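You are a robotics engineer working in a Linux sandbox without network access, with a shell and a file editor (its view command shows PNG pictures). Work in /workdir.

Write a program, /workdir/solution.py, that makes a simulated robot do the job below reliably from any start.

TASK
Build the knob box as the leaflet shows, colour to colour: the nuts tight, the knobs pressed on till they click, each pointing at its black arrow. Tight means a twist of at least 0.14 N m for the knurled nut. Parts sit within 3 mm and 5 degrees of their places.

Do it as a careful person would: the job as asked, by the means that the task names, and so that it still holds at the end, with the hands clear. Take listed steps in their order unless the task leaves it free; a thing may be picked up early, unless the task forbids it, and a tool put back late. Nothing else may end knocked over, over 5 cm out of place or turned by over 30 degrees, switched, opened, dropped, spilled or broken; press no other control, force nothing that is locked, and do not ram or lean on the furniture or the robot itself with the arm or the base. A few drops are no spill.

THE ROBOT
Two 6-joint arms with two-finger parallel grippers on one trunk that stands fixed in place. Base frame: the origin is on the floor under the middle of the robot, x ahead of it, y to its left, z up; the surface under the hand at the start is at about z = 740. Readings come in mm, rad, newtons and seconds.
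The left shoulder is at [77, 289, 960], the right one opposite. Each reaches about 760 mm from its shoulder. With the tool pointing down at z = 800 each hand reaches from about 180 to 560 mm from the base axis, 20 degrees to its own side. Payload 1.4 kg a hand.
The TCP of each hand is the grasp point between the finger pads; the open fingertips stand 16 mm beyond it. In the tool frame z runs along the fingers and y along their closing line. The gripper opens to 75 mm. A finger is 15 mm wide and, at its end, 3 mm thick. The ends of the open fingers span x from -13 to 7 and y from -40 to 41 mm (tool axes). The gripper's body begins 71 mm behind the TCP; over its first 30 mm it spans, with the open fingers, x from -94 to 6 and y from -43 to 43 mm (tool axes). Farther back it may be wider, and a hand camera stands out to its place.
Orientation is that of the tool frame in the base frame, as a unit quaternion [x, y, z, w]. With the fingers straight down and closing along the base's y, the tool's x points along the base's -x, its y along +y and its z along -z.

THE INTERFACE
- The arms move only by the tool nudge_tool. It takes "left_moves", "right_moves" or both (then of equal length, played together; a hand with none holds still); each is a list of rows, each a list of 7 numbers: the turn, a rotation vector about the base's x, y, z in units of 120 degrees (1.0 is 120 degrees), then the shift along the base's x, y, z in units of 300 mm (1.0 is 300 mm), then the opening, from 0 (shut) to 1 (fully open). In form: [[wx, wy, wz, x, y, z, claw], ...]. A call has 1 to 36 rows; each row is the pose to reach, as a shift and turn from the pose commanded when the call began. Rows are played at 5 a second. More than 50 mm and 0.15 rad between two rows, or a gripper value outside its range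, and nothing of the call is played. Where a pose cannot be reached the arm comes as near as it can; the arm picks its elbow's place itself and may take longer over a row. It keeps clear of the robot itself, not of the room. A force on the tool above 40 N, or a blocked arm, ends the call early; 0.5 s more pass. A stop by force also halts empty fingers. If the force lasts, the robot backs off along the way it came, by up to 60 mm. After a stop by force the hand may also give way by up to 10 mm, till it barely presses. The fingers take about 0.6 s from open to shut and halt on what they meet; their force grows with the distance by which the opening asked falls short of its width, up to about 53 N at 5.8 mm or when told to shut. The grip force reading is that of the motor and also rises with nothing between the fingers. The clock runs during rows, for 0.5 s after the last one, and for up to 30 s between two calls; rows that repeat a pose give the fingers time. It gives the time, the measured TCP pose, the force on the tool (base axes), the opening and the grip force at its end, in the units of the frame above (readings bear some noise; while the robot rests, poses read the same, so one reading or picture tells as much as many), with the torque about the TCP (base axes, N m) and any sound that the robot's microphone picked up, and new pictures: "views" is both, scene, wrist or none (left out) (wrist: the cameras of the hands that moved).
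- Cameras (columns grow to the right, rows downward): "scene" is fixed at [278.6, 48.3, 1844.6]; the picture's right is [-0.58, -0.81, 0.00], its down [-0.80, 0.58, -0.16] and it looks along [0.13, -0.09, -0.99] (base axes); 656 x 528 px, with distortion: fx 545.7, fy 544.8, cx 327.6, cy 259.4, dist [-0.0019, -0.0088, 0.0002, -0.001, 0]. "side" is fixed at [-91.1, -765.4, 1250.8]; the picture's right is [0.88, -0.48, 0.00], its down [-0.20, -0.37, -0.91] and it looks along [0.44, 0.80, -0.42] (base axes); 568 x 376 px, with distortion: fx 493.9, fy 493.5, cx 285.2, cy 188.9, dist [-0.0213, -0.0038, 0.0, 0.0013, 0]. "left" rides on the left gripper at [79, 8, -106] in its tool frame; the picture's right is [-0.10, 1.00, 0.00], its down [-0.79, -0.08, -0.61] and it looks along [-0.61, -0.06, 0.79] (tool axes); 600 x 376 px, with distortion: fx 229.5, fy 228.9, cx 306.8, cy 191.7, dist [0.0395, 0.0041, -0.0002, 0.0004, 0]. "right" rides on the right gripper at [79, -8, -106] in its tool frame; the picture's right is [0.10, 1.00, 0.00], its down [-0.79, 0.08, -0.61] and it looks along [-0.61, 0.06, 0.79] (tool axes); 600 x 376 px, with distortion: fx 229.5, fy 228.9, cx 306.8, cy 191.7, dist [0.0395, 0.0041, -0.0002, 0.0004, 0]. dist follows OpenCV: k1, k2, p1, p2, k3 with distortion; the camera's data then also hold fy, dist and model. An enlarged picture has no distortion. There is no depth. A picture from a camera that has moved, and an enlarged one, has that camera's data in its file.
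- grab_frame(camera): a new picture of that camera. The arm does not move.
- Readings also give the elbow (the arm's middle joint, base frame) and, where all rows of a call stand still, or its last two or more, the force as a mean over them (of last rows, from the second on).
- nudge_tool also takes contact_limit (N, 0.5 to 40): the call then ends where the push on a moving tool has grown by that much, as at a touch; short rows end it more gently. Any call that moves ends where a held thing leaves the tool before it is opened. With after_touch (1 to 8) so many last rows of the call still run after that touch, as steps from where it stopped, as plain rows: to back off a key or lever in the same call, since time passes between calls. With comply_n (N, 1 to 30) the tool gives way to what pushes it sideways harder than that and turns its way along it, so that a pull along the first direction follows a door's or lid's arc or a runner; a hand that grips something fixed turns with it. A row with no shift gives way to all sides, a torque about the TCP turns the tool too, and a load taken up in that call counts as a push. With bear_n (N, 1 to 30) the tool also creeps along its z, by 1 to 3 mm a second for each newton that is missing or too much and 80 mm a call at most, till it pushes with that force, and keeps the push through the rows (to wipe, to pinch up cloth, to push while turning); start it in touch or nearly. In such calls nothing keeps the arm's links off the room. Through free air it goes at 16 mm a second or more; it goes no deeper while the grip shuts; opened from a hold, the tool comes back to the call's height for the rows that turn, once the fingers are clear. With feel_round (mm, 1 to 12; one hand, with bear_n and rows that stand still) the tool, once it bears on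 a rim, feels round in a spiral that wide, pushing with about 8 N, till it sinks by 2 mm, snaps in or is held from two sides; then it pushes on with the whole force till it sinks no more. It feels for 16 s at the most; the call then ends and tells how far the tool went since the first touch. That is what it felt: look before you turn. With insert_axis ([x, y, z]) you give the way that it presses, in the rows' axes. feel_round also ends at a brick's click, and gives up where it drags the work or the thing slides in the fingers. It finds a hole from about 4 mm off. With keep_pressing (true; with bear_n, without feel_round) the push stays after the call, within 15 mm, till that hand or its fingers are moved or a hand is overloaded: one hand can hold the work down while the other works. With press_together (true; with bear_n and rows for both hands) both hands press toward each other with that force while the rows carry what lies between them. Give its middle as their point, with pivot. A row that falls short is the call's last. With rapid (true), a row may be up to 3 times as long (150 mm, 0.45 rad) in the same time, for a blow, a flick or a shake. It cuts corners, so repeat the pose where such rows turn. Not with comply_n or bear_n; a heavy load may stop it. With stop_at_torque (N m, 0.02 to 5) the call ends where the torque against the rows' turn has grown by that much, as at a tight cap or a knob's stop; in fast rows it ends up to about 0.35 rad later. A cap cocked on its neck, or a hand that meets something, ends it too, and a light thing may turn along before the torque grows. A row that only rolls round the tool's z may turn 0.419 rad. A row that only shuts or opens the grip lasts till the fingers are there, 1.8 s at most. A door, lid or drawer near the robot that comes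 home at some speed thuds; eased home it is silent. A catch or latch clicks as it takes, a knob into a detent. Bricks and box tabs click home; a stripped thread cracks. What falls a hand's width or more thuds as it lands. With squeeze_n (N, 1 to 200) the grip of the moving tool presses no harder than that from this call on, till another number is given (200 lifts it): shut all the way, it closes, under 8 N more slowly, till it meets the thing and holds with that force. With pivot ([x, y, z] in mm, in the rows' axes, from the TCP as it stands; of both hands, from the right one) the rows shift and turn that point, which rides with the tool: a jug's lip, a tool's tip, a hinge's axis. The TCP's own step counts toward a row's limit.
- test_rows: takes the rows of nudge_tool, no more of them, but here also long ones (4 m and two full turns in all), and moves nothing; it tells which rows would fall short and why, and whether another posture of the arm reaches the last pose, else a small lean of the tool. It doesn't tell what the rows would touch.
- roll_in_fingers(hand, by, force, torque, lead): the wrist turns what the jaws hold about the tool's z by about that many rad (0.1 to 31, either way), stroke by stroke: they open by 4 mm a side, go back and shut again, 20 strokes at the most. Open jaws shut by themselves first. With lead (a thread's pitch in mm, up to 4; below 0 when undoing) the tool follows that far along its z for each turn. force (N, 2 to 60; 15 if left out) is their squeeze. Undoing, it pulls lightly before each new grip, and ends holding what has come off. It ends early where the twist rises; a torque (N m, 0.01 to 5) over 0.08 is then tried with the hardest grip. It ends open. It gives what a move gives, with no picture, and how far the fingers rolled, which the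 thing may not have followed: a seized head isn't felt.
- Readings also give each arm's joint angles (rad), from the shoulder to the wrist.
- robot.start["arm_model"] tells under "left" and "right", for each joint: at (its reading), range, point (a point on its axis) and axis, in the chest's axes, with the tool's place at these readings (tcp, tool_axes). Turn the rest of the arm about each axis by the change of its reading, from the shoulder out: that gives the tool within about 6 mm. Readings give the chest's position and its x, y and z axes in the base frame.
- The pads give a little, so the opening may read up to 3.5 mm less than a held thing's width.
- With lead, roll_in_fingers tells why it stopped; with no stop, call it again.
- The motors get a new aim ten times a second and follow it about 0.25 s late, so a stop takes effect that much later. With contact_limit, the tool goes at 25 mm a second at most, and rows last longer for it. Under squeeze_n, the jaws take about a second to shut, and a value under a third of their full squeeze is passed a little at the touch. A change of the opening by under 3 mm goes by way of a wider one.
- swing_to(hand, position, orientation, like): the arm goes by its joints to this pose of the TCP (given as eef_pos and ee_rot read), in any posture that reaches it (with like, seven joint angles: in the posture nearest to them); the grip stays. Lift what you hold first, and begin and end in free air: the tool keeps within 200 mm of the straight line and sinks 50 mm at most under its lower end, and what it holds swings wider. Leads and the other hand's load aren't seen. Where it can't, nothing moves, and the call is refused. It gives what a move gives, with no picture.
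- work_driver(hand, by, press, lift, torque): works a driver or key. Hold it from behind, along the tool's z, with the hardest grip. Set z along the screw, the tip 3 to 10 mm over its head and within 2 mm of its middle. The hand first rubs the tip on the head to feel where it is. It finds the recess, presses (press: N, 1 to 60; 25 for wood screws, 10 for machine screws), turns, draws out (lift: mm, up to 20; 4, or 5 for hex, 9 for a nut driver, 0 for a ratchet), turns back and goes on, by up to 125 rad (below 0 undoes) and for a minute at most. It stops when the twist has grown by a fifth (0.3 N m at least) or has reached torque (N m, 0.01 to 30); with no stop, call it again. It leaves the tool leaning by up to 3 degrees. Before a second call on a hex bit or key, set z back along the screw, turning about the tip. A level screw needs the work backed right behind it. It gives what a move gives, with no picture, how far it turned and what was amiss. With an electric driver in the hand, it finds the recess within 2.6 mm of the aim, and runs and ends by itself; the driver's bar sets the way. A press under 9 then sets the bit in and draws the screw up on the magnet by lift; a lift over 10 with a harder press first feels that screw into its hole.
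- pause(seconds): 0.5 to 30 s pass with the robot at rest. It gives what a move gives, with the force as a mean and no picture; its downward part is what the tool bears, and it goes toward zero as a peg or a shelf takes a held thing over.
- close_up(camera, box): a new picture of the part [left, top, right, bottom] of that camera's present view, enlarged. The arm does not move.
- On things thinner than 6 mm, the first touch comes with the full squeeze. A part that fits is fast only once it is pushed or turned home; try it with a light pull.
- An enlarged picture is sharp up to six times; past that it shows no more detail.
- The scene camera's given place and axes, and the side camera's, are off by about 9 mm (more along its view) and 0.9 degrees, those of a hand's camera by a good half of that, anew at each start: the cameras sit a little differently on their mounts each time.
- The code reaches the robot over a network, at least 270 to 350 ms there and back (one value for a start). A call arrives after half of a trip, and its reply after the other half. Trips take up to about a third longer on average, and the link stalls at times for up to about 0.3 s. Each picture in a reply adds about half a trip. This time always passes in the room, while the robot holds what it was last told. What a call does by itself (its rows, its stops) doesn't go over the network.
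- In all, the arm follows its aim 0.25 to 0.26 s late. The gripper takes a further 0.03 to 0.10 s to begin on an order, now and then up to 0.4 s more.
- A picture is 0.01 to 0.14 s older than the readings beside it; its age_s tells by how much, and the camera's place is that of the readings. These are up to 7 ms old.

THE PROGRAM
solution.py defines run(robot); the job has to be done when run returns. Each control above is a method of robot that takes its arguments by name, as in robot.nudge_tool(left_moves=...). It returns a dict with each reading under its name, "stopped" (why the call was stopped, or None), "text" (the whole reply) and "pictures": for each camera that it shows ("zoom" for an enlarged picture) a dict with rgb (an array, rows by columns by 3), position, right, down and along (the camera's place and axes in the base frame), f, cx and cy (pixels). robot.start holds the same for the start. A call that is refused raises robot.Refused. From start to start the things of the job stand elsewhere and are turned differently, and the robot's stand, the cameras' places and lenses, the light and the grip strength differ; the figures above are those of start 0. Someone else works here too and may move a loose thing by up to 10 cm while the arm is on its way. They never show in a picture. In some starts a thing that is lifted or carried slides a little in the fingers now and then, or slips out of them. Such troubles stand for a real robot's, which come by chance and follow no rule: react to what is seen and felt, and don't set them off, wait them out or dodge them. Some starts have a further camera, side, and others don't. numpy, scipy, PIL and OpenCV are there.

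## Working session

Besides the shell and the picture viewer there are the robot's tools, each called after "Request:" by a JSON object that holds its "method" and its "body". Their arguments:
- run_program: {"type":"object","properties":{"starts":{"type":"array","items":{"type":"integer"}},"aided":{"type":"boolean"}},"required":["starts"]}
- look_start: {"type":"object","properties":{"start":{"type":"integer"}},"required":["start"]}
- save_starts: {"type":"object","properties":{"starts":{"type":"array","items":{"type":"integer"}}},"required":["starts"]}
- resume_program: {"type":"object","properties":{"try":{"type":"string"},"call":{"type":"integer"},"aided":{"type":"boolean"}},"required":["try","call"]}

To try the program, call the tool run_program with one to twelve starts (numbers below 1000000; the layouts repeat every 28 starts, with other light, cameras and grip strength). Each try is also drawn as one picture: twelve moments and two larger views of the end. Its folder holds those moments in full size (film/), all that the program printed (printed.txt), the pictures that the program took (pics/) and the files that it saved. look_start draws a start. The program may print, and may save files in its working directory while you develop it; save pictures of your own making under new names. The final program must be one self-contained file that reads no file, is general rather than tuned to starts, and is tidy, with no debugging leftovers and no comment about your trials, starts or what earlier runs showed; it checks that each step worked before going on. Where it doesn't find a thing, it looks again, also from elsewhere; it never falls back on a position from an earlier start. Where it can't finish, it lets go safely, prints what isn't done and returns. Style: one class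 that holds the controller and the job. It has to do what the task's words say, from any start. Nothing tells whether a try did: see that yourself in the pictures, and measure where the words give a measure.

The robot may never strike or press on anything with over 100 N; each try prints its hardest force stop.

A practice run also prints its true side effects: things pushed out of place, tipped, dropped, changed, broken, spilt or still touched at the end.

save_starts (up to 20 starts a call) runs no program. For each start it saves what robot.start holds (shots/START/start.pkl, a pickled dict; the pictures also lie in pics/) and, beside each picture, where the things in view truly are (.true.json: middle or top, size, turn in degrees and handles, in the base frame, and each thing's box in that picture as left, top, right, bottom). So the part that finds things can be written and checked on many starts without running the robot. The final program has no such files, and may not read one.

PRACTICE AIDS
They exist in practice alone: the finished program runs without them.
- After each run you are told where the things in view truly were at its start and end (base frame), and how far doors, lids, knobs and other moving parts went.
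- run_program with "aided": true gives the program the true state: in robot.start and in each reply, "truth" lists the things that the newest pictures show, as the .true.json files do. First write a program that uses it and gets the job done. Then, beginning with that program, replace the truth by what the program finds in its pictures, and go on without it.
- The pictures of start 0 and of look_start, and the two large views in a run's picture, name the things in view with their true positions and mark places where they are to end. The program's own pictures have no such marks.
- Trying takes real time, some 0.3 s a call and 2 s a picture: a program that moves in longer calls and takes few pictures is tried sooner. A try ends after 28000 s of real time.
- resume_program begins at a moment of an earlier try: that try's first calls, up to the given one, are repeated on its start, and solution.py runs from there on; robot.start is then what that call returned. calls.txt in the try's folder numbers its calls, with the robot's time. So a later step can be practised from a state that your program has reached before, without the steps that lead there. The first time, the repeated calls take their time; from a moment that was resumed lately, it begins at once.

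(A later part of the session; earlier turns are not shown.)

```bash
cd /workdir && cat src/a_geom.py src/b_shapes.py src/c_fit.py
```

```text
"""Builds the knob box: case, potentiometers, panel, nuts and knobs.

Lengths are in mm, angles in rad. A pose is a 4 x 4 matrix. Every part is
found by fitting its shape to enlarged pictures, and every step is checked
the same way before the next one begins.
"""
from functools import cache
from itertools import product
from types import SimpleNamespace as Record

import cv2
import numpy as np
from numpy.linalg import inv, norm
from scipy.optimize import least_squares
from scipy.spatial import ConvexHull
from scipy.spatial.transform import Rotation

# ---------------------------------------------------------------- geometry

X, Y, Z = np.eye(3)
DEG = np.pi / 180
DOWN = np.diag([-1.0, 1.0, -1.0])


def unit(v):
    return v / np.maximum(norm(v, axis=-1, keepdims=True), 1e-9)


def rot(vector):
    return Rotation.from_rotvec(vector).as_matrix()


def rotvec(matrix):
    return Rotation.from_matrix(matrix).as_rotvec()


def wrap(angle):
    return (angle + np.pi) % (2 * np.pi) - np.pi


def pose(rotation=np.eye(3), position=(0, 0, 0)):
    result = np.eye(4)
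    result[:3, :3], result[:3, 3] = rotation, position
    return result


def shift(x, y, z):
    return pose(position=(x, y, z))


def turn(vector):
    return pose(rot(vector))


def apply(frame, points):
    return np.asarray(points, float) @ frame[:3, :3].T + frame[:3, 3]


def moved(frame, step):
    """The pose shifted by step[:3] and turned about itself by step[3:]."""
    return pose(rot(step[3:]) @ frame[:3, :3], frame[:3, 3] + step[:3])


def gap(goal, frame):
    """The step that moves frame to goal; both may be stacked."""
    turned = goal[..., :3, :3] @ np.swapaxes(frame[..., :3, :3], -1, -2)
    return np.concatenate([(goal - frame)[..., :3, 3], rotvec(turned)], -1)


def swing(a, b):
    """The least rotation that takes direction a to direction b."""
    axis = np.cross(a, b)
    angle = np.arctan2(norm(axis), a @ b)
    return rot(unit(axis if norm(axis) > 1e-6 else np.cross(a, a[::-1] + Y))
               * angle)


def tilt_of(frame):
    return np.arccos(np.clip(frame[2, 2], -1, 1))


def yaw_of(frame):
    level = swing(frame[:3, 2], Z) @ frame[:3, 0]
    return np.arctan2(level[1], level[0])


def levelled(frame):
    return pose(rot(Z * yaw_of(frame)), frame[:3, 3])


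def lifted(frame, height):
    return shift(0, 0, height) @ frame


def is_near(a, b, distance, angle):
    step = gap(a, b)
    return norm(step[:3]) < distance and norm(step[3:]) < angle * DEG


def eased(length):
    """Shares of a way that is so many rows long, gentle at both ends."""
    rows = np.arange(1, int(length) + 4)
    pace = np.minimum(np.minimum(rows, rows[::-1]), 3)
    return np.cumsum(pace) / pace.sum()


def rows_for(step):
    return max(norm(step[:3]) / 42, norm(step[3:]) / 0.13)


def straight(start, goal):
    step = gap(goal, start)
    return [moved(start, step * share) for share in eased(rows_for(step))]


# ------------------------------------------------------- the kit's shapes

TABLE, BOARD_TOP, RAIL_TOP = 740.0, 749.0, 757.0
# Where on the board the panel lies ready, on two rails.
RAILS = np.array([0.0, -12.0])
COLOURS = ('red', 'yellow', 'green', 'blue')
SEATS = {colour: (56.0 * i - 84, 3.0) for i, colour in enumerate(COLOURS)}
# Height of each kind's underside in the finished box, over the case's foot.
LEVELS = {'case': 0.0, 'pot': 8.5, 'panel': 23.0, 'nut': 26.0, 'knob': 35.0}
# How far the hand may lean (degrees) when it puts each kind in its place.
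LEANS = {'case': (-30, 50), 'pot': (-10, 34), 'panel': (-30, 50),
         'nut': (0, 0), 'knob': (0, 10)}
# Heights over its place at which each kind first meets the box, and down to
# which the hand can simply lower it.
ENTRIES = {'pot': (7, 0), 'panel': (26, 5), 'nut': (23, 7), 'knob': (14, 1)}
# The weights (N) under which an arm sags.
WEIGHTS = {'case': 5.0, 'panel': 1.0}
# How high over its place a nut rests on the start of its thread.
THREAD = 6.0
TIP, OPEN = 14.5, 75.0
HARDEST = 200
# The twist (N m) that has to be read on a nut: the 0.14 that are asked for,
# with the wrist's friction and the reading's noise on top.
TIGHT = 0.3


def arc(x, y, z, radius, count, start=0.0, end=2 * np.pi):
    """Edge points on a level arc, as rows of position and direction."""
    a = start + (end - start) * (np.arange(count) + 0.5) / count
    return np.c_[x + radius * np.cos(a), y + radius * np.sin(a), z + 0 * a,
                 -np.sin(a), np.cos(a), 0 * a]


def lines(corners, counts):
    corners = np.array(corners, float)
    return np.vstack([np.c_[a + np.outer((np.arange(n) + 0.5) / n, b - a),
                            np.tile(unit(b - a), (n, 1))]
                      for a, b, n in zip(corners, corners[1:], counts)])


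def oblong(x0, x1, y0, y1, z, nx, ny):
    return lines([(x0, y0, z), (x1, y0, z), (x1, y1, z), (x0, y1, z),
                  (x0, y0, z)], [nx, ny, nx, ny])


def block(x0, x1, y0, y1, z0, z1, paint=''):
    return Record(low=(x0, y0, z0), high=(x1, y1, z1), radius=0, bore=0,
                  paint=paint, flank=0)


def drum(radius, z0, z1, paint='', flank=0, bore=0):
    """An upright cylinder with so many edge points on either flank."""
    return Record(low=(-radius, -radius, z0), high=(radius, radius, z1),
                  radius=radius, bore=bore, paint=paint, flank=flank)


def walls(x0, x1, y0, y1, z0, z1, thick, paint=''):
    return [block(x0, x1, y0, y0 + thick, z0, z1, paint),
            block(x0, x1, y1 - thick, y1, z0, z1, paint),
            block(x0, x0 + thick, y0, y1, z0, z1, paint),
            block(x1 - thick, x1, y0, y1, z0, z1, paint)]


def form_of(edges, solids):
    """A shape: the edges that it shows and the solids that it is made of."""
    form = Record(edges=np.vstack(edges), solids=solids,
                  paints=[solid.paint for solid in solids])
    for key in ('low', 'high', 'radius', 'bore'):
        setattr(form, key, np.array([getattr(s, key) for s in solids], float))
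    form.centres = (form.low + form.high)[:, :2] / 2
    form.middle = (form.low.min(axis=0) + form.high.max(axis=0)) / 2
    form.reach = norm(form.high.max(axis=0) - form.middle)
    form.skin = np.vstack([
        arc(*centre, z, s.radius, 16) if s.radius else
        oblong(s.low[0], s.high[0], s.low[1], s.high[1], z,
               *(2 + np.subtract(s.high, s.low)[:2] // 8).astype(int))
        for s, centre in zip(solids, form.centres)
        for z in (s.low[2], s.high[2])])[:, :3]
    return form


def joined(forms, offsets):
    """One shape made of several, each shifted by its offset."""
    pairs = list(zip(forms, offsets))
    return form_of(
        [form.edges + np.r_[offset, 0, 0, 0] for form, offset in pairs],
        [Record(**vars(s) | {'low': s.low + offset, 'high': s.high + offset})
         for form, offset in pairs for s in form.solids])


def board_form():
    return form_of([oblong(-350, 350, -150, 150, 9, 100, 40)],
                   [block(-350, 350, -150, 150, 0, 9)]
                   + [block(x - 4, x + 4, -50, 26, 9, 17) for x in (-56, 56)])


def case_form():
    edges = [oblong(d - 114, 114 - d, d - 30, 30 - d, 23, 50, 12)
             for d in (0, 2.5)]
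    solids = [block(-114, 114, -30, 30, 0, 9),
              *walls(-114, 114, -30, 30, 0, 23, 2.5)]
    for colour, (x, y) in SEATS.items():
        edges += [oblong(x - 15.35 + d, x + 15.35 - d, d - 21.45, 18.45 - d,
                         z, 9, 12)
                  for d, z in ((0, 15.1), (1.4, 15.1), (3.1, 13.1))]
        edges += [arc(x, y, 9, 11.65, 48), arc(x, y, 9, 3.35, 20)]
        solids += walls(x - 15.35, x + 15.35, -21.45, 18.45, 9, 15.1, 2, colour)
    return form_of(edges, solids)


def panel_form():
    edges = [oblong(-113, 113, -29, 29, z, 40, 10) for z in (0, 3)]
    solids = [block(-113, 113, -29, 29, 0, 2.9)]
    for colour, (x, y) in SEATS.items():
        edges += [arc(x, y, 3, radius, 36, -42 * DEG, 222 * DEG)
                  for radius in (15.65, 18.35)]
        edges += [arc(x, y, 3, 4.85, 20),
                  lines([(x - 3.6, 28.4, 3), (x, 22.2, 3), (x + 3.6, 28.4, 3)],
                        [4, 4])]
        solids += [block(x + dx - wide, x + dx + wide, y + dy - 8 + wide,
                         y + dy + 8 - wide, 2, 3, colour)
                   for dx, dy, wide in ((-16.6, 0, 1.5), (16.6, 0, 1.5),
                                        (0, 16.6, 6.5))]
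    return form_of(edges, solids)


def pot_form(colour):
    edges = [arc(0, 0, z, radius, count) for z, radius, count in (
        (0, 12, 40), (13.8, 12, 40), (14.9, 10.95, 64), (14.9, 4.5, 20),
        (24.6, 2.9, 16), (37.8, 2.9, 12), (40, 2, 12))]
    edges += [lines([(-11, -6, z), (-11, -21, z), (11, -21, z), (11, -6, z)],
                    [10, 14, 10]) for z in (0, 12.55)]
    edges += [lines([(x, -21, 0), (x, -21, 12.5)], [6]) for x in (-11, 11)]
    edges += [oblong(x - 1.3, x + 1.3, -20.3, -14, 12.85, 1, 3)
              for x in (-7, 0, 7)]
    return form_of(edges, [
        drum(12, 0, 13.8, '', 8), drum(10.95, 13, 14.9, colour),
        drum(4.5, 14.9, 24, '', 7), drum(2.9, 24, 39, colour, 14),
        block(-11, 11, -21, -5, 0, 12.55, 'brown')])


def nut_form():
    edges = [arc(0, 0, z, radius, 48) for z in (0, 8) for radius in (10.5, 4.74)]
    return form_of(edges, [drum(10.5, 0, 8, 'brass', 8, 4.74)])


def knob_form(colour):
    edges = [arc(0, 0, z, radius, 56)
             for z, radius in ((18, 10.68), (16.6, 11.82), (0, 11.7))]
    edges.append(lines([(-1.2, 10.5, 18.1), (-1.2, 0.9, 18.1),
                        (1.2, 0.9, 18.1), (1.2, 10.5, 18.1)], [16, 3, 16]))
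    return form_of(edges, [drum(11.75, 0, 16.6, colour, 14),
                           drum(10.68, 16, 18, colour)])


def finger_outline(width, side):
    """A finger's corners in the tool frame, from its back round its tip."""
    profile = np.array([(-60, 0, -50), (-22.1, 0, -5.5), (-5.3, 0, TIP),
                        (5.9, 0, TIP), (5.9, 2.75, TIP), (5.9, 7.65, -12.6),
                        (5.9, 21, -44.5), (5.9, 26, -60)])
    return (profile + Y * (width / 2 + 0.1)) * (1, side, 1)


def fingers_form(width):
    edges = [lines(finger_outline(width, side)[1:-1], [20, 14, 6, 26, 26])
             for side in (-1, 1)]
    return form_of(edges, [block(-1, 1, -1, 1, -1, 1)])


@cache
def hand_skin(width):
    """Points on the gripper and its camera, in the tool frame."""
    points = []
    for z in TIP - np.array([0, 3, 6, 10, 14, 19, 25, 32, 40, 50, 60]):
        back = np.interp(z, [-45, -30, TIP], [-94, -45, -5.5])
        thick = np.interp(z, [-45, -12, TIP], [21, 7.6, 2.8])
        points += product(np.linspace(back, 6, int((6 - back) / 6) + 2),
                          [s * (width / 2 + t) for s in (-1, 1)
                           for t in (0, thick)], [z])
    points += product(np.linspace(-94, 6, 8), np.linspace(-43, 43, 7), [-60])
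    for x, z in ((70, -114), (90, -99), (104, -119)):
        points += [(x, y, z) for y in (-20, -7, 7, 20)]
    return np.array(points, float)


@cache
def hand_corners(width):
    skin = hand_skin(width)
    return skin[ConvexHull(skin).vertices]


def distance_to(form, frame, points):
    """The least distance from the points to a form's solids."""
    local = apply(inv(frame), points)
    local = local[norm(local - form.middle, axis=1) < form.reach + 40, None]
    if not len(local):
        return 40.0
    out = np.maximum(np.maximum(form.low - local, local - form.high), 0)
    radial = norm(local[..., :2] - form.centres, axis=-1) - form.radius
    side = np.where(form.radius > 0, np.maximum(radial, 0),
                    norm(out[..., :2], axis=-1))
    return min(np.hypot(side, out[..., 2]).min(), 40.0)


def grasp_of(tool, width, lean, cost, touch):
    """A way to hold a part: the tool's pose in the part's own frame. With
    touch, the fingertips feel their way down from so many mm higher."""
    return Record(tool=tool, width=width, opening=min(width + 16, OPEN),
                  lean=lean, cost=cost, touch=touch)


@cache
def upright_grasps(kind):
    everyway = [(a, 0) for a in range(0, 360, 10)]
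    leans = (0, 10, 20, 27, 34, 40, 45, 50, -10, -20, -30)
    # Width, height of the fingertips, touch, cost, side tilts, (azimuth, x).
    families = {
        'pot': [(9, 16, 4.5, 0, [0], everyway)],
        'nut': [(21, 2, 0.5, 0, [0], everyway)],
        'knob': [(24, 5, 0, 0, [0], everyway)],
        'case': [(60, 8, 0, 0, [0], product((0, 180), (0, -25, 25))),
                 (30, 10.5, 1, 4, [0], [(90, 0), (270, 0)])],
        'panel': [(58, -4.5, 0, 0, [0, -3, 3], product(
            (0, 180), (0, -14, 14, -42, 42, -56, 56, -70, 70))),
            (58, 0.4, 1, 5, [0], product((0, 180), (0, -14, 14)))]}
    grasps = []
    for width, height, touch, cost, tilts, places in families[kind]:
        for (azimuth, x), lean, tilt in product(places, leans, tilts):
            corner = np.clip(lean / 20, -1, 1) * (3 if width < 30 else 6)
            rise = (6 - abs(corner)) * abs(np.sin(lean * DEG))
            tool = (shift(x, 0, height + rise) @ turn(Z * azimuth * DEG)
                    @ turn(X * tilt * DEG) @ pose(DOWN) @ turn(-Y * lean * DEG)
                    @ shift(-corner, 0, -TIP))
            grasps.append(grasp_of(tool, width, lean, cost + (lean / 25) ** 2
                                   + (x / 45) ** 2 + abs(tilt) / 2, touch))
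    return grasps


def tipping_grasps(part):
    """Grasps across a round part that lies over, closing on a level line."""
    azimuth = np.arctan2(part.pose[2, 1], part.pose[2, 0])
    upward, across, _ = (part.form.skin @ rot(Z * azimuth)).T
    low, high = np.sort(across[upward > -5])[[0, -1]]
    # Width, its middle, height on the part's axis, cost and touch.
    holds = [(round(high - low), (low + high) / 2, part.form.high[0, 2] / 2, 6, 0)]
    if part.kind == 'pot':
        holds.append((9, 0, 30, 0, 1))
    return [grasp_of(turn(Z * azimuth) @ shift(0, middle, height) @ turn(Z * flip)
                     @ pose(DOWN) @ turn(-Y * lean * DEG)
                     @ shift(x, 0, depth - TIP), width, lean, cost + 5 - depth, touch)
            for width, middle, height, cost, touch in holds
            for flip in (0, np.pi) for lean in range(0, 360, 10)
            for x, depth in ((0, 5), (0, 3), (3, 2), (-3, 2))]


def is_small(part):
    return part.form.reach < 50


def missing(parts):
    return [part for part in parts if part.pose is None]


def lies_over(part):
    return is_small(part) and tilt_of(part.pose) > 45 * DEG


def grasps_of(part):
    return tipping_grasps(part) if lies_over(part) else upright_grasps(part.kind)


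# ------------------------------------------------------------ shape fitting

def view_of(picture, camera):
    """A picture as the fitting needs it; camera is its pose."""
    logs = np.log(picture['rgb'].astype(np.float32) + 16)
    shade = logs.mean(axis=2, keepdims=True)
    return Record(rgb=picture['rgb'], camera=camera, f=picture['f'],
                  centre=np.array([picture['cx'], picture['cy']]),
                  size=np.array(logs.shape[1::-1]), hidden=None,
                  tones=1.6 * logs - 0.6 * shade, slopes={}, paints={})


def project(view, points):
    local = apply(inv(view.camera), points)
    depth = np.maximum(local[..., 2:], 1)
    return local[..., :2] / depth * view.f + view.centre


def rays(view, pixels):
    flat = (np.asarray(pixels, float) - view.centre) / view.f
    return unit(flat @ view.camera[:3, :2].T + view.camera[:3, 2])


def at_height(view, pixels, z):
    """The points of that height which the pixels show."""
    eye, way = view.camera[:3, 3], rays(view, pixels)
    return eye + way * (z - eye[2]) / np.minimum(way[..., 2:], -1e-3)


def sample(image, pixels):
    grid = pixels.astype(np.float32).reshape(len(pixels), -1, 2)
    found = cv2.remap(image, grid, None, cv2.INTER_LINEAR)
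    return found.reshape(pixels.shape[:-1] + image.shape[2:])


def first_hits(form, eye, points):
    """Per ray from eye (0) to a point (1), where it enters each solid."""
    way = points - eye
    way = np.where(np.abs(way) < 1e-9, 1e-9, way)
    enter, leave = -np.inf, np.inf
    for k in range(3):
        a = (form.low[:, k] + 0.12 - eye[k]) / way[:, k:k + 1]
        b = (form.high[:, k] - 0.12 - eye[k]) / way[:, k:k + 1]
        enter = np.maximum(enter, np.minimum(a, b))
        leave = np.minimum(leave, np.maximum(a, b))
    ray, solid = np.nonzero((enter < leave) & (form.radius > 0))
    way, start = way[ray, :2], eye[:2] - form.centres[solid]
    speed = (way ** 2).sum(axis=1)
    nearest = -(way * start).sum(axis=1) / speed
    miss = (start ** 2).sum(axis=1) - nearest ** 2 * speed
    outer, inner = (np.sqrt(np.maximum(radius[solid] ** 2 - miss, 0) / speed)
                    for radius in (form.radius - 0.12, form.bore * 1.025))
    first = np.maximum(enter[ray, solid], nearest - outer)
    enter[ray, solid] = np.where(np.abs(first - nearest) < inner,
                                 nearest + inner, first)
    leave[ray, solid] = np.minimum(leave[ray, solid], nearest + outer)
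    return np.where((enter < leave) & (leave > 0), enter, np.inf)


def in_sight(view, points, covers):
    """Which points lie in the picture, behind no finger and no cover."""
    pixels = project(view, points)
    seen = ((pixels > 3) & (pixels < view.size - 4)).all(axis=1)
    if view.hidden is not None:
        seen &= sample(view.hidden, pixels) == 0
    for form, frame in covers:
        back = inv(frame)
        hits = first_hits(form, apply(back, view.camera[:3, 3]),
                          apply(back, points[seen]))
        seen[seen] = hits.min(axis=1) >= 1
    return seen


def edges_from(form, eye):
    """The form's edges and the flanks of its drums as seen from eye."""
    edges = [form.edges]
    for solid, centre in zip(form.solids, form.centres):
        if solid.flank:
            x, y = eye[:2] - centre
            spread = np.arccos(min(solid.radius / np.hypot(x, y), 1))
            for angle in np.arctan2(y, x) + (-spread, spread):
                foot = centre + solid.radius * rot(Z * angle)[:2, 0]
                edges.append(lines([(*foot, solid.low[2]),
                                    (*foot, solid.high[2] - 1)], [solid.flank]))
    return np.vstack(edges)


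def slopes_of(view, blur):
    """The structure tensor of the picture, in units of a clear edge."""
    if blur not in view.slopes:
        tones = cv2.GaussianBlur(view.tones, (0, 0), blur)
        dx = cv2.Sobel(tones, -1, 1, 0, scale=1 / 8)
        dy = cv2.Sobel(tones, -1, 0, 1, scale=1 / 8)
        total = np.ones((1, 3))
        tensor = cv2.merge([cv2.transform(a * b, total)
                            for a, b in ((dx, dx), (dx, dy), (dy, dy))])
        grain = np.median(tensor[::5, ::5, 0] + tensor[::5, ::5, 2])
        view.slopes[blur] = tensor / np.float32(
            6 * grain + 0.003 / (1 + blur ** 2))
    return view.slopes[blur]


def edge_candidates(view, pixels, normals, reach):
    """Offsets and strengths of the picture's edges along each normal."""
    step = max(reach / 12, 0.75)
    offsets = np.arange(-reach - step, reach + 1.5 * step, step)
    tensor = sample(slopes_of(view, step),
                    pixels[:, None] + offsets[:, None] * normals[:, None])
    nx, ny = normals[:, :1], normals[:, 1:]
    across = (tensor[..., 0] * nx * nx + 2 * tensor[..., 1] * nx * ny
              + tensor[..., 2] * ny * ny)
    along = tensor[..., 0] + tensor[..., 2] - across
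    level = np.sqrt(np.maximum(across - 2 * along, 0))
    before, here, after = level[:, :-2], level[:, 1:-1], level[:, 2:]
    peak = (here > before) & (here >= after)
    fine = 0.5 * (after - before) / np.maximum(2 * here - before - after, 1e-6)
    strength = here ** 2 / (1 + here ** 2) * (here > 0.5) * peak
    strength *= np.sqrt(here / (here.max(axis=1, keepdims=True) + 1e-6))
    return offsets[1:-1] + step * fine * peak, strength


def match_edges(view, form, frame, reach, covers):
    """The visible edge points: their Jacobian and their candidates."""
    eye = view.camera[:3, 3]
    edges = edges_from(form, apply(inv(frame), eye))
    points = apply(frame, edges[:, :3])
    seen = in_sight(view, points, [(form, frame), *covers])
    if seen.sum() < 12:
        return None
    points = points[seen]
    planes = np.cross(points - eye, edges[seen, 3:] @ frame[:3, :3].T)
    normals = planes @ view.camera[:3, :2]
    length = norm(normals, axis=1, keepdims=True) + 1e-9
    depth = (points - eye) @ view.camera[:3, 2:3]
    pull = planes / length * view.f / depth
    offsets, strength = edge_candidates(view, project(view, points),
                                        normals / length, reach)
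    return Record(jacobian=np.c_[pull, np.cross(points - frame[:3, 3], pull)],
                  offsets=offsets, strength=strength, seen=seen)


def fit(views, form, guess, reaches=(16, 8, 8, 4, 3), covers=(),
        slack=(20, 0.5)):
    """Fits a form's pose to the edges in the views.

    slack tells how far from the guess the pose may lie (mm, rad). The score
    is the share of the visible edges that the pictures bear out.
    """
    frame = guess
    prior = np.diag(np.repeat(slack, 6 // len(slack)) ** -2.0)
    result = Record(pose=guess, score=0.0, count=0, weight=prior)
    for reach in reaches:
        matches = [match_edges(v, form, frame, reach, covers) for v in views]
        matches = [m for m in matches if m]
        if not matches:
            return Record(pose=guess, score=0.0, count=0, weight=prior)
        jacobian = np.vstack([m.jacobian for m in matches])
        offsets = np.vstack([m.offsets for m in matches])
        strength = np.vstack([m.strength for m in matches])
        step, home = np.zeros(6), gap(guess, frame)
        for sigma in reach * np.array([0.6, 0.5, 0.4, 0.33, 0.3, 0.3]):
            miss = offsets - (jacobian @ step)[:, None]
            votes = strength * np.exp(-0.5 * (miss / sigma) ** 2)
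            shares = votes / (votes.sum(axis=1, keepdims=True) + 0.15)
            shares /= (2 * sigma) ** 2
            weight = jacobian.T * shares.sum(axis=1) @ jacobian + prior
            step = np.linalg.solve(
                weight, jacobian.T @ (shares * offsets).sum(axis=1)
                + prior @ home)
        frame = moved(frame, step)
        close = np.sqrt(strength) * np.exp(-0.5 * (miss / 1.3) ** 2)
        result = Record(pose=frame, score=close.max(axis=1).mean(),
                        count=len(miss), weight=weight)
    return result
```

```bash
cd /workdir && cat src/d_find.py src/e_kin.py src/f_motion.py
```

```text
# ------------------------------------------------------------ shape finding

# Per paint: its hue, how far the hue may stray (degrees), least saturation.
PAINTS = {'red': (0, 15, 0.35), 'yellow': (48, 15, 0.4),
          'green': (135, 40, 0.25), 'blue': (220, 20, 0.35),
          'brown': (21, 11, 0.35), 'brass': (44, 15, 0.5)}
# The merit of a fit that needs no second opinion.
SURE = 1.6
# What a view of a small part has to show round it.
CROSS = 32 * np.array([X, -X, Y, -Y])


def hue_match(hue, paint):
    middle, stray, _ = PAINTS[paint]
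    off = np.abs(hue - middle)
    return np.clip((stray - np.minimum(off, 360 - off)) / 6 + 0.5, 0, 1)


def paint_map(view, paint):
    """How much each pixel looks like that paint, from 0 to 1."""
    if not view.paints:
        rgb = cv2.GaussianBlur(view.rgb.astype(np.float32) + 3, (0, 0), 1)
        some = rgb[::6, ::6].reshape(-1, 3)
        vivid = 1 - some.min(axis=1) / some.max(axis=1)
        cast = np.median(unit(some[vivid <= np.quantile(vivid, 0.4)]), axis=0)
        view.paints[None] = cv2.split(cv2.cvtColor(rgb / cast,
                                                   cv2.COLOR_RGB2HSV))
    if paint not in view.paints:
        hue, saturation, _ = view.paints[None]
        view.paints[paint] = hue_match(hue, paint) * np.clip(
            (saturation - PAINTS[paint][2]) * 6 + 0.5, 0, 1)
        if paint == 'brass':
            red, green, blue = cv2.split(view.rgb.astype(np.float32))
            view.paints[paint][(red > 240) & (green > 232)
                               & (blue < green - 10)] = 1
    return view.paints[paint]


def coarse_maps(view, scale, names):
    """Shrunken maps: the edges by their doubled angle, then the paints."""
    key = (scale, *names)
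    if key not in view.slopes:
        xx, xy, yy = cv2.split(slopes_of(view, max(0.75, scale / 3)))
        maps = [(xx - yy) / (xx + yy + 2), 2 * xy / (xx + yy + 2)]
        maps += [paint_map(view, name) for name in names]
        width, height = view.size // scale
        view.slopes[key] = [
            cv2.resize(m[:height * scale, :width * scale], (width, height),
                       interpolation=cv2.INTER_AREA) for m in maps]
    return view.slopes[key]


def slide(view, form, frame, search, covers=()):
    """How well the form matches when slid across the picture by search mm.

    Gives the map of the match and, for each of its cells, the pixel at
    which the form's middle then lies; None if the form is out of sight.
    """
    eye, back = view.camera[:3, 3], inv(frame)
    middle = apply(frame, form.middle)
    per_mm = view.f / max((middle - eye) @ view.camera[:3, 2], 90)
    scale = max(1, round(per_mm * (0.7 if form.reach < 50 else 1.3)))
    edges = edges_from(form, apply(back, eye))
    points = apply(frame, edges[:, :3])
    shown = first_hits(form, apply(back, eye), edges[:, :3]).min(axis=1) >= 1
    spots = (project(view, points) + 0.5) / scale
    room, span = view.size // scale, int(search * per_mm / scale)
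    shown &= ((spots > -span) & (spots < room + span)).all(axis=1)
    if shown.sum() < 12:
        return None
    ways = unit(project(view, apply(frame, edges[:, :3] + edges[:, 3:] / 10))
                - project(view, points))[shown]
    low = spots[shown].min(axis=0).astype(int) - 4
    width, height = spots[shown].max(axis=0).astype(int) + 5 - low
    cells = (spots[shown] - low).astype(int)
    kernels = []
    for value in (ways[:, 1] ** 2 - ways[:, 0] ** 2,
                  -2 * ways[:, 0] * ways[:, 1]):
        kernel = np.zeros((height, width), np.float32)
        np.add.at(kernel, (cells[:, 1], cells[:, 0]), value / len(cells))
        kernels.append(cv2.GaussianBlur(kernel, (0, 0), 0.7))
    grid = np.mgrid[:height, :width][::-1].reshape(2, -1).T
    far = eye + 3000 * rays(view, (grid + low + 0.5) * scale - 0.5)
    hits = first_hits(form, apply(back, eye), apply(back, far))
    paints = np.where(np.isfinite(hits.min(axis=1)),
                      np.array(form.paints, str)[hits.argmin(axis=1)], '')
    free = np.ones(len(grid), bool)
    for cover, place in covers:
        free &= first_hits(cover, apply(inv(place), eye), apply(
            inv(place), far)).min(axis=1) >= hits.min(axis=1)
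    names = sorted({p for p in form.paints if p})
    free = free.reshape(height, width)
    masks = [(paints == name).reshape(height, width) & free for name in names]
    area = sum(mask.sum() for mask in masks) + 1
    for mask in masks:
        halo = (cv2.dilate(mask.astype(np.uint8), np.ones((7, 7))) > mask) & free
        kernel = mask - halo * mask.sum() / (halo.sum() + 1)
        kernels.append((0.6 * kernel / area).astype(np.float32))
    start = np.maximum(low - span, np.minimum(low, [-width // 2, -height // 2]))
    end = np.minimum(low + span, np.maximum(low, room - [width // 2, height // 2]))
    cut = np.float32([[1, 0, -start[0]], [0, 1, -start[1]]])
    size = tuple(int(n) for n in end - start + [width, height])
    match = sum(cv2.matchTemplate(cv2.warpAffine(m, cut, size), k, cv2.TM_CCORR)
                for m, k in zip(coarse_maps(view, scale, names), kernels))
    steps = np.dstack(np.mgrid[:match.shape[0], :match.shape[1]][::-1])
    return match, project(view, middle) + (steps + start - low) * scale


def slid_to(view, form, frame, pixel):
    """The pose shifted across the view so that its middle shows there."""
    eye, middle = view.camera[:3, 3], apply(frame, form.middle)
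    goal = eye + rays(view, pixel) * norm(middle - eye)
    return shift(*(goal - middle)) @ frame


def find(view, form, guesses, search, covers=(), slack=(12, 0.2), tries=3):
    """The best fit of a form near one of the guessed poses."""
    starts = []
    for guess in guesses:
        slid = slide(view, form, guess, search, covers)
        if slid:
            best = np.unravel_index(slid[0].argmax(), slid[0].shape)
            starts.append((slid[0][best],
                           slid_to(view, form, guess, slid[1][best])))
    best = Record(pose=guesses[0], score=0.0, match=0.0, count=0)
    for _, start in sorted(starts, key=lambda s: -s[0])[:tries]:
        per_mm = view.f / norm(apply(start, form.middle) - view.camera[:3, 3])
        for widest in (3.2 * per_mm, 1.5 * per_mm):
            reaches = [r for r in (24, 16, 12, 9, 6, 6) if r <= widest]
            found = fit([view], form, start, reaches + [4, 4, 3], covers, slack)
            slid = slide(view, form, found.pose, 0, covers)
            found.match = float(slid[0].max()) if slid else 0.0
            strayed = norm(gap(found.pose, start)[3:]) > 0.6
            if not strayed and merit(found) > merit(best):
                best = found
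    return best


def merit(found):
    return found.score + found.match


def is_good(found):
    return found.score > 0.5 and merit(found) > 1.15 and found.count > 30


def pointer_angle(view, frame):
    """By how much a knob's pose has to turn to agree with its pointer."""
    angles = np.arange(0, 360, 3) * DEG
    spokes = rot(np.outer(angles, Z))[:, None, :, 1] * np.c_[3:10.1:0.5]
    tones = sample(view.tones, project(view, apply(frame, spokes + 18 * Z)))
    sides = np.minimum(*(norm(tones - np.roll(tones, step, axis=0), axis=2)
                         for step in (-10, 10)))
    return angles[sum(np.roll(sides.mean(axis=1), step)
                      for step in range(-2, 3)).argmax()]


def colour_of(view, form, frame):
    """The colour that a form's coloured solids show the most of."""
    eye = apply(inv(frame), view.camera[:3, 3])
    points = np.vstack([form.skin * (k, k, 1) for k in (0.9, 0.7, 0.5)])
    hits = first_hits(form, eye, points)
    painted = np.isin(form.paints, COLOURS)[hits.argmin(axis=1)]
    pixels = project(view, apply(frame, points))
    return max(COLOURS, key=lambda c: sample(paint_map(view, c), pixels) @ painted)


def find_part(view, part, guesses, search, covers):
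    found = find(view, part.form, guesses, search, covers)
    if part.kind == 'knob' and found.score > 0.3:
        turned = found.pose @ turn(Z * pointer_angle(view, found.pose))
        found = max(found, find(view, part.form, [turned], 1, covers), key=merit)
    if (part.kind in ('pot', 'knob')
            and colour_of(view, part.form, found.pose) != part.colour):
        found.score = 0.0
    return found


def lying_at(part, point, upright):
    """Poses of a small part with its middle at a point: either the upright
    ones, or all others."""
    tilts = {'pot': (22, 45, 72, 100), 'nut': (25, 45, 65, 90),
             'knob': (25, 50, 90, 180)}[part.kind]
    tilts = [(0, 0)] if upright else product(range(0, 360, 30), tilts)
    spins = range(0, 360, 360 if part.kind != 'pot' else 15 if upright else 30)
    return [pose(rot(Z * heading * DEG) @ rot(X * tilt * DEG)
                 @ rot(Z * spin * DEG), point) @ shift(*-part.form.middle)
            for (heading, tilt), spin in product(tilts, spins)]


# The plan is a picture of the work area from straight above.
PLAN = np.dstack(np.meshgrid(np.arange(170, 820, 1.5), np.arange(-660, 660, 1.5),
                             TABLE + 15, indexing='ij'))


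def plan_of(views):
    rgb = np.zeros(PLAN.shape, np.uint8)
    for view in views:
        pixels = project(view, PLAN)
        inside = ((pixels >= 0) & (pixels <= view.size - 1)).all(axis=2)
        rgb[inside] = sample(view.rgb, pixels)[inside]
    return Record(rgb=rgb, paints={})


def disc_mean(image, radius):
    size = 2 * round(radius / 1.5) + 1
    disc = cv2.getStructuringElement(cv2.MORPH_ELLIPSE, (size, size))
    return cv2.filter2D(np.float32(image), -1, disc / disc.sum())


def peaks(image, least, apart, count):
    """The cells of the plan's highest peaks, so many mm apart."""
    image, cells = image.copy(), []
    while len(cells) < count and image.max() > least:
        cells.append(np.unravel_index(image.argmax(), image.shape))
        image[norm(PLAN - PLAN[cells[-1]], axis=2) < apart] = 0
    return cells


def streaks(plan):
    """Per colour, where the plan shows thin lines of it, however pale."""
    ratio = (plan.rgb + 8.0) / (cv2.medianBlur(plan.rgb, 13) + 8.0)
    hue, saturation, _ = cv2.split(cv2.cvtColor(np.float32(ratio),
                                                cv2.COLOR_RGB2HSV))
    return {colour: hue_match(hue, colour) * np.clip(saturation * 8 - 0.6, 0, 1)
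            for colour in COLOURS}


def colour_rows(plan):
    """Poses at which the plan shows the four colours in their order."""
    maps = {colour: np.log(np.clip(disc_mean(streak, 21) / 0.002, 1, 100))
            for colour, streak in streaks(plan).items()}
    best, yaws = np.zeros((2, *PLAN.shape[:2]))
    for yaw in np.arange(0, 360, 3) * DEG:
        way = np.array([np.sin(yaw), np.cos(yaw)]) / 1.5
        match = sum(cv2.warpAffine(maps[colour], np.c_[np.eye(2), -x * way],
                                   best.shape[::-1])
                    for colour, (x, _) in SEATS.items()) / 4
        yaws[match > best], best = yaw, np.maximum(best, match)
    return [pose(rot(Z * yaws[cell]), PLAN[cell])
            for cell in peaks(best, 1.4, 65, 8)]


def roundness(plan):
    """How much the edges near each cell of the plan run round it."""
    dy, dx = np.gradient(np.log(plan.rgb + 16.0), axis=(0, 1))
    edges = ((dx + 1j * dy) ** 2).sum(axis=2)
    edges /= abs(edges) + 0.0036
    spokes = np.tensordot([1j, 1], np.mgrid[-10:11, -10:11], 1)
    ring = np.exp(2j * np.angle(spokes)) * (abs(spokes) < 9.5) / (abs(spokes) + 2)
    return (cv2.filter2D(edges.real, -1, ring.real)
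            + cv2.filter2D(edges.imag, -1, ring.imag)) / abs(ring).sum()


def spots(plan):
    """Points where something small stands out, the most striking first."""
    logs = np.log(plan.rgb + 16.0) - np.log(cv2.medianBlur(plan.rgb, 41) + 16.0)
    tint = norm(logs - logs.mean(axis=2, keepdims=True), axis=2)
    odd = np.clip(norm(logs, axis=2) / 0.4, 0, 1) + np.clip(tint / 0.15, 0, 2)
    lone = disc_mean(odd, 10) + disc_mean(odd, 17) - 2 * disc_mean(odd, 45)
    return [PLAN[cell] for cell in peaks(lone + 10 * roundness(plan), 1, 22, 90)]


# --------------------------------------------------------------- kinematics

JOINTS = [0, 1, 3, 4, 5, 6]
# Per joint: how far it trails its command, and the play behind its encoder.
FRICTION = np.array([3.5, 12, 8, 7, 7, 6]) / 1000
PLAY = np.array([3, 0, 0, 0, 1.5, 1.5]) / 1000
STIFFNESS = np.array([80, 80, 80, 10, 10, 10]) * 1000


def chain_of(model, chest):
    """An arm's measures. Its links lie in one plane, as complex numbers."""
    at, limits, points, axes = (np.array(model[key], float)[JOINTS]
                                for key in ('at', 'range', 'point', 'axis'))
    tool = pose(np.array(model['tool_axes']).T, model['tcp'])
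    outward, ahead = np.cross(axes[1], Z), tool[:3, 2]
    wrist = points[4] + axes[4] * (axes[4] @ (points[5] - points[4]))
    plane = outward + 1j * Z
    pitch = ahead @ plane / abs(ahead @ plane)
    hinge = unit(np.cross(axes[1], ahead)) @ tool[:3, :3]
    return Record(
        at=at, limits=limits, foot=points[0] + chest, pitch=pitch,
        links=np.diff(np.vstack([points[:4], wrist]) @ plane),
        wrist=apply(inv(tool), wrist),
        angles=np.array([np.arctan2(outward[1], outward[0]),
                         np.arcsin(ahead @ axes[1]),
                         np.arctan2(hinge[1], hinge[0])]),
        signs=np.sign([axes[0, 2], np.cross(axes[4], ahead) @ axes[1],
                       -axes[5] @ ahead]))


def forward(chain, joints):
    """The tool's pose for joint angles; both may be stacked."""
    change = np.asarray(joints) - chain.at
    angles = chain.angles + chain.signs * change[..., [0, 4, 5]]
    heading, side, roll = np.split(angles, 3, axis=-1)
    turns = np.exp(-1j * np.cumsum(change[..., 1:4], axis=-1))
    wrist = (chain.links[0] + turns @ chain.links[1:])[..., None]
    pitch = chain.pitch * turns[..., 2:]
    outward = np.cos(heading) * X + np.sin(heading) * Y
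    normal = np.cos(heading) * Y - np.sin(heading) * X
    ahead = (np.cos(side) * (pitch.real * outward + pitch.imag * Z)
             + np.sin(side) * normal)
    hinge = pitch.imag * outward - pitch.real * Z
    first = np.cos(roll) * hinge - np.sin(roll) * np.cross(ahead, hinge)
    tool = np.zeros(change.shape[:-1] + (4, 4))
    tool[..., :3, :3] = np.stack([first, np.cross(ahead, first), ahead], -1)
    tool[..., :3, 3] = (chain.foot + wrist.real * outward + wrist.imag * Z
                        - tool[..., :3, :3] @ chain.wrist)
    tool[..., 3, 3] = 1
    return tool


def inverse(chain, tool):
    """Joint angles for tool poses, and how far these are from a limit."""
    ahead = tool[..., :3, 2]
    wrist = tool[..., :3, :3] @ chain.wrist + tool[..., :3, 3] - chain.foot
    outward = unit(wrist * (1, 1, 0))
    normal, plane = np.cross(Z, outward), outward + 1j * Z
    pitch = -np.angle((ahead * plane).sum(-1) / chain.pitch)
    shoulder, upper, fore, last = chain.links
    span = (wrist * plane).sum(-1) - shoulder - last * np.exp(-1j * pitch)
    cosine = ((abs(span) ** 2 - abs(upper) ** 2 - abs(fore) ** 2)
              / (2 * abs(upper * fore)))
    bend = np.arccos(np.clip(cosine, -1, 1))
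    elbow = bend + np.angle(fore / upper)
    lift = -np.angle(span / (upper + fore * np.exp(-1j * elbow)))
    hinge = np.cross(normal, ahead)
    angles = np.stack([np.arctan2(outward[..., 1], outward[..., 0]),
                       np.arcsin(np.clip((ahead * normal).sum(-1), -1, 1)),
                       np.arctan2((hinge * tool[..., :3, 1]).sum(-1),
                                  (hinge * tool[..., :3, 0]).sum(-1))], -1)
    joints = np.empty(wrist.shape[:-1] + (6,))
    joints[..., [0, 4, 5]] = (angles - chain.angles) * chain.signs
    joints[..., 1:4] = np.stack([lift, elbow, pitch - lift - elbow], -1)
    joints = wrap(joints + chain.at)
    margin = np.minimum(joints - chain.limits[:, 0],
                        chain.limits[:, 1] - joints).min(-1)
    return joints, np.minimum(margin, (bend - 0.2) / 1.5)


def jacobian_of(chain, joints, point):
    """How a point on the tool shifts, and the tool turns, with each joint."""
    tools = forward(chain, joints + np.vstack([np.eye(6) * 1e-5, np.zeros(6)]))
    moves = tools[:6] @ inv(tools[6])
    return np.c_[moves[:, :3, :3] @ point + moves[:, :3, 3] - point,
                 rotvec(moves[:, :3, :3])].T * 1e5


# ------------------------------------------------------ controller and job

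CRUISE = TABLE + 72
TRIES = 6
# Here both hands can work on the box from straight above.
SITE = pose(rot(-Z * np.pi / 2), (345, 0, TABLE))
# The front top edge of the robot's stand (x, z), and the middle of the ball
# round the gripper that the robot keeps clear of it.
STAND, WRIST_BALL = (165, 860), (-49, 0, -88)


class KnobBoxBuilder:
    """Controls both arms and builds the box.

    A step that doesn't work raises RuntimeError with what was seen or felt.
    """

    def __init__(self, robot):
        self.robot = robot
        self.random = np.random.default_rng(0)
        self.scene = self.eye_of('scene')
        self.arms = [self.arm_of('left', 1), self.arm_of('right', -1)]
        self.eyes = [*self.arms, self.scene]
        self.board = self.part_of('board', board_form())
        self.case = self.part_of('case', case_form())
        self.panel = self.part_of('panel', panel_form())
        self.pots = [self.part_of('pot', pot_form(c), c) for c in COLOURS]
        self.nuts = [self.part_of('nut', nut_form(), c) for c in COLOURS]
        self.knobs = [self.part_of('knob', knob_form(c), c) for c in COLOURS]
        self.parts = [self.case, *self.pots, self.panel, *self.nuts,
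                      *self.knobs]
        self.marks = []
        self.heard = ''
        self.note(robot.start)

    def eye_of(self, name, tool=np.eye(4)):
        picture = self.robot.start['pictures'][name]
        axes = np.array([picture[key] for key in ('right', 'down', 'along')])
        mount = inv(tool) @ pose(rot(rotvec(axes.T)), picture['position'])
        return Record(name=name, tool=tool, mount=mount, given=mount,
                      f=picture['f'], joints=None, sightings=[],
                      centre=np.array([picture['cx'], picture['cy']]),
                      size=np.array(picture['rgb'].shape[1::-1]))

    def arm_of(self, name, side):
        start = self.robot.start
        arm = self.eye_of(name, self.reading(start, name))
        arm.nominal = chain_of(start['arm_model'][name],
                               np.array(start['chest position']))
        arm.chain = Record(**vars(arm.nominal))
        arm.aim = inverse(arm.nominal, arm.tool)[0]
        arm.side, arm.opening, arm.load, arm.hold = side, OPEN, None, None
        arm.strain = 0
        return arm

    @staticmethod
    def part_of(kind, form, colour=''):
        return Record(kind=kind, colour=colour, form=form, pose=None,
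                      seat=np.array([*SEATS.get(colour, (0, 0)), LEVELS.get(kind, 0)]),
                      built=False, clicked=False, name=f'{colour} {kind}'.strip())

    @staticmethod
    def reading(reply, name):
        return pose(Rotation.from_quat(reply[f'{name}_ee_rot']).as_matrix(),
                    reply[f'{name}_eef_pos'])

    def other(self, arm):
        return self.arms[arm.side > 0]

    # ------------------------------------------------------------- motion

    def note(self, reply):
        """Takes over the readings of a reply."""
        for arm in self.arms:
            arm.read = inverse(arm.nominal, self.reading(reply, arm.name))[0]
            arm.joints = arm.read - PLAY * np.tanh((arm.aim - arm.read) / 0.004)
            arm.tool = forward(arm.chain, arm.joints)
            arm.width = reply[f'{arm.name}_width']
            arm.force = np.array(reply.get(f'{arm.name}_mean force',
                                           reply[f'{arm.name}_ft_force']))
            arm.torque = np.array(reply[f'{arm.name}_ft_torque'])
        self.heard += reply['text']

    def swing(self, arm, joints):
        """Commands a posture outright, so that the command is known."""
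        goal = forward(arm.nominal, joints)
        arm.aim, arm.strain = joints, 0
        try:
            self.note(self.robot.swing_to(
                hand=arm.name, position=goal[:3, 3].tolist(),
                orientation=Rotation.from_matrix(
                    goal[:3, :3]).as_quat().tolist()))
        except self.robot.Refused:
            arm.aim = arm.read

    def send(self, arm, aims, **options):
        """Commands one posture after the other. Tells whether the stop on
        torque, if one is asked for, ended it."""
        rows = [arm.aim]
        for aim in aims:
            step = gap(*forward(arm.nominal, [aim, rows[-1]]))
            count = int(rows_for(step) / 1.1) + 1
            rows.extend(np.linspace(rows[-1], aim, count + 1)[1:])
        for first in range(0, len(rows) - 1, 36):
            batch = rows[first:first + 37]
            origin, *tools = forward(arm.nominal, batch)
            steps = np.array([gap(tool, origin) for tool in tools])
            moves = np.c_[steps[:, 3:] / (120 * DEG), steps[:, :3] / 300,
                          np.full(len(steps), arm.opening / OPEN)]
            reply = self.robot.nudge_tool(
                **{f'{arm.name}_moves': moves.tolist()}, **options)
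            arm.aim = batch[-1]
            self.note(reply)
            if reply['stopped']:
                self.swing(arm, arm.read)
                if 'torque grew' in reply['stopped']:
                    return True
                raise RuntimeError(reply['stopped'])
            if 'out of reach' in reply['text']:
                self.swing(arm, arm.read)
                raise RuntimeError(f'the {arm.name} arm fell short')
        return False

    def follow(self, arm, path, push=0.0, **options):
        """Moves the tool along poses, leading each joint by its friction
        and by what it takes to bear the load and to push down with so many
        newtons."""
        push -= WEIGHTS.get(arm.load and arm.load.kind, 0)
        postures, margins = inverse(arm.chain, np.array(path))
        if margins.min() < -0.03:
            raise RuntimeError(f'the way is out of the {arm.name} reach')
        slack = FRICTION + PLAY
        lead, aims = np.clip(arm.aim - arm.joints - arm.strain,
                             -2 * slack, 2 * slack), []
        for last, joints, tool in zip([arm.joints, *postures], postures, path):
            share = 1 - np.exp(-((joints - last) / 0.001) ** 2)
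            lead += share * (np.sign(joints - last) * slack - lead)
            arm.strain = push and -push / STIFFNESS * jacobian_of(
                arm.chain, joints, tool[:3, 3])[2]
            aims.append(joints + lead + arm.strain)
        return self.send(arm, aims, **options)

    def nudge(self, arm, *steps):
        """Moves the command by small steps, each counted from where it is."""
        aim = forward(arm.chain, arm.aim)
        path = np.array([moved(aim, np.r_[step, 0, 0, 0][:6]) for step in steps])
        self.send(arm, inverse(arm.chain, path)[0])

    def grip(self, arm, opening, squeeze=30):
        arm.opening = opening
        self.send(arm, [arm.aim], squeeze_n=squeeze)

    def raised(self, arm, tool):
        """The tool's pose, lifted till hand and load clear all parts."""
        skin = hand_skin(OPEN)
        if arm.load:
            skin = np.vstack([skin, apply(arm.hold, arm.load.form.skin)])
        return lifted(tool, max(CRUISE - apply(tool, skin)[:, 2].min(), 0))

    def travel(self, arm, goal, opening=None):
        """Takes the tool over the top of everything to the goal."""
        start, end = self.raised(arm, arm.tool), self.raised(arm, goal)
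        path = []
        if not is_near(start, arm.tool, 6, 1):
            path = straight(arm.tool, start)
            if opening not in (None, arm.opening):
                self.follow(arm, path)
                path = []
        a, b = inverse(arm.chain, np.array([start, end]))[0]
        marks = forward(arm.chain, np.linspace(a, b, 7))
        length = 6 * max(map(rows_for, map(gap, marks[1:], marks)))
        path += [self.raised(arm, forward(arm.chain, a + share * (b - a)))
                 for share in eased(length)]
        if not is_near(end, goal, 0.1, 1):
            path += straight(end, goal)
        arm.opening = opening or arm.opening
        self.follow(arm, path)
        if np.abs(arm.aim - arm.strain - arm.read).max() > 0.045:
            self.swing(arm, arm.aim)

    def park(self, arm, outward=0):
        rest = pose(DOWN, (210 + abs(outward) / 5, (330 + outward) * arm.side,
                           TABLE + 220))
        if not is_near(arm.tool, rest, 40, 12):
            self.travel(arm, rest)

    def lower(self, arm, goal, entry=0.0, beyond=0.0):
        """Steps down to the goal, steering sideways by the readings.

        The steps are short from a little over the height `entry` on. The
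        tool goes up to `beyond` mm past the goal, and stops once it is held
        up. Gives the tool's height over the goal.
        """
        level, held = arm.tool[2, 3], False
        while not held and arm.tool[2, 3] - level < 18:
            miss, before = gap(goal, arm.tool), arm.tool[2, 3]
            if miss[2] > beyond - 1.5:
                break
            step = np.clip(miss * (0.7, 0.7, 0, 0.4, 0.4, 0.6), -4, 4)
            step[2] = -np.clip((-miss[2] - entry) / 3.5, 3, 8)
            level += step[2]
            self.nudge(arm, step)
            held = arm.force[2] > (3.5 if before - arm.tool[2, 3] < 1 else 7)
        return arm.tool[2, 3] - goal[2, 3]

    def wiggle(self, arm, goal, radius):
        """Rubs the load in circles round its place, with a light push."""
        centre = lifted(goal, arm.tool[2, 3] - goal[2, 3])
        radii = radius * np.r_[np.linspace(0.4, 1, 24), np.linspace(1, 0, 9)]
        self.follow(arm, [shift(*rot(Z * row * np.pi / 6)[0] * r) @ centre
                          for row, r in enumerate(radii)], push=4)
        self.relax(arm)

    def relax(self, arm):
        """Takes the push off the tool."""
        arm.strain = 0
        self.send(arm, np.linspace(arm.aim, arm.read, 3)[1:])
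```

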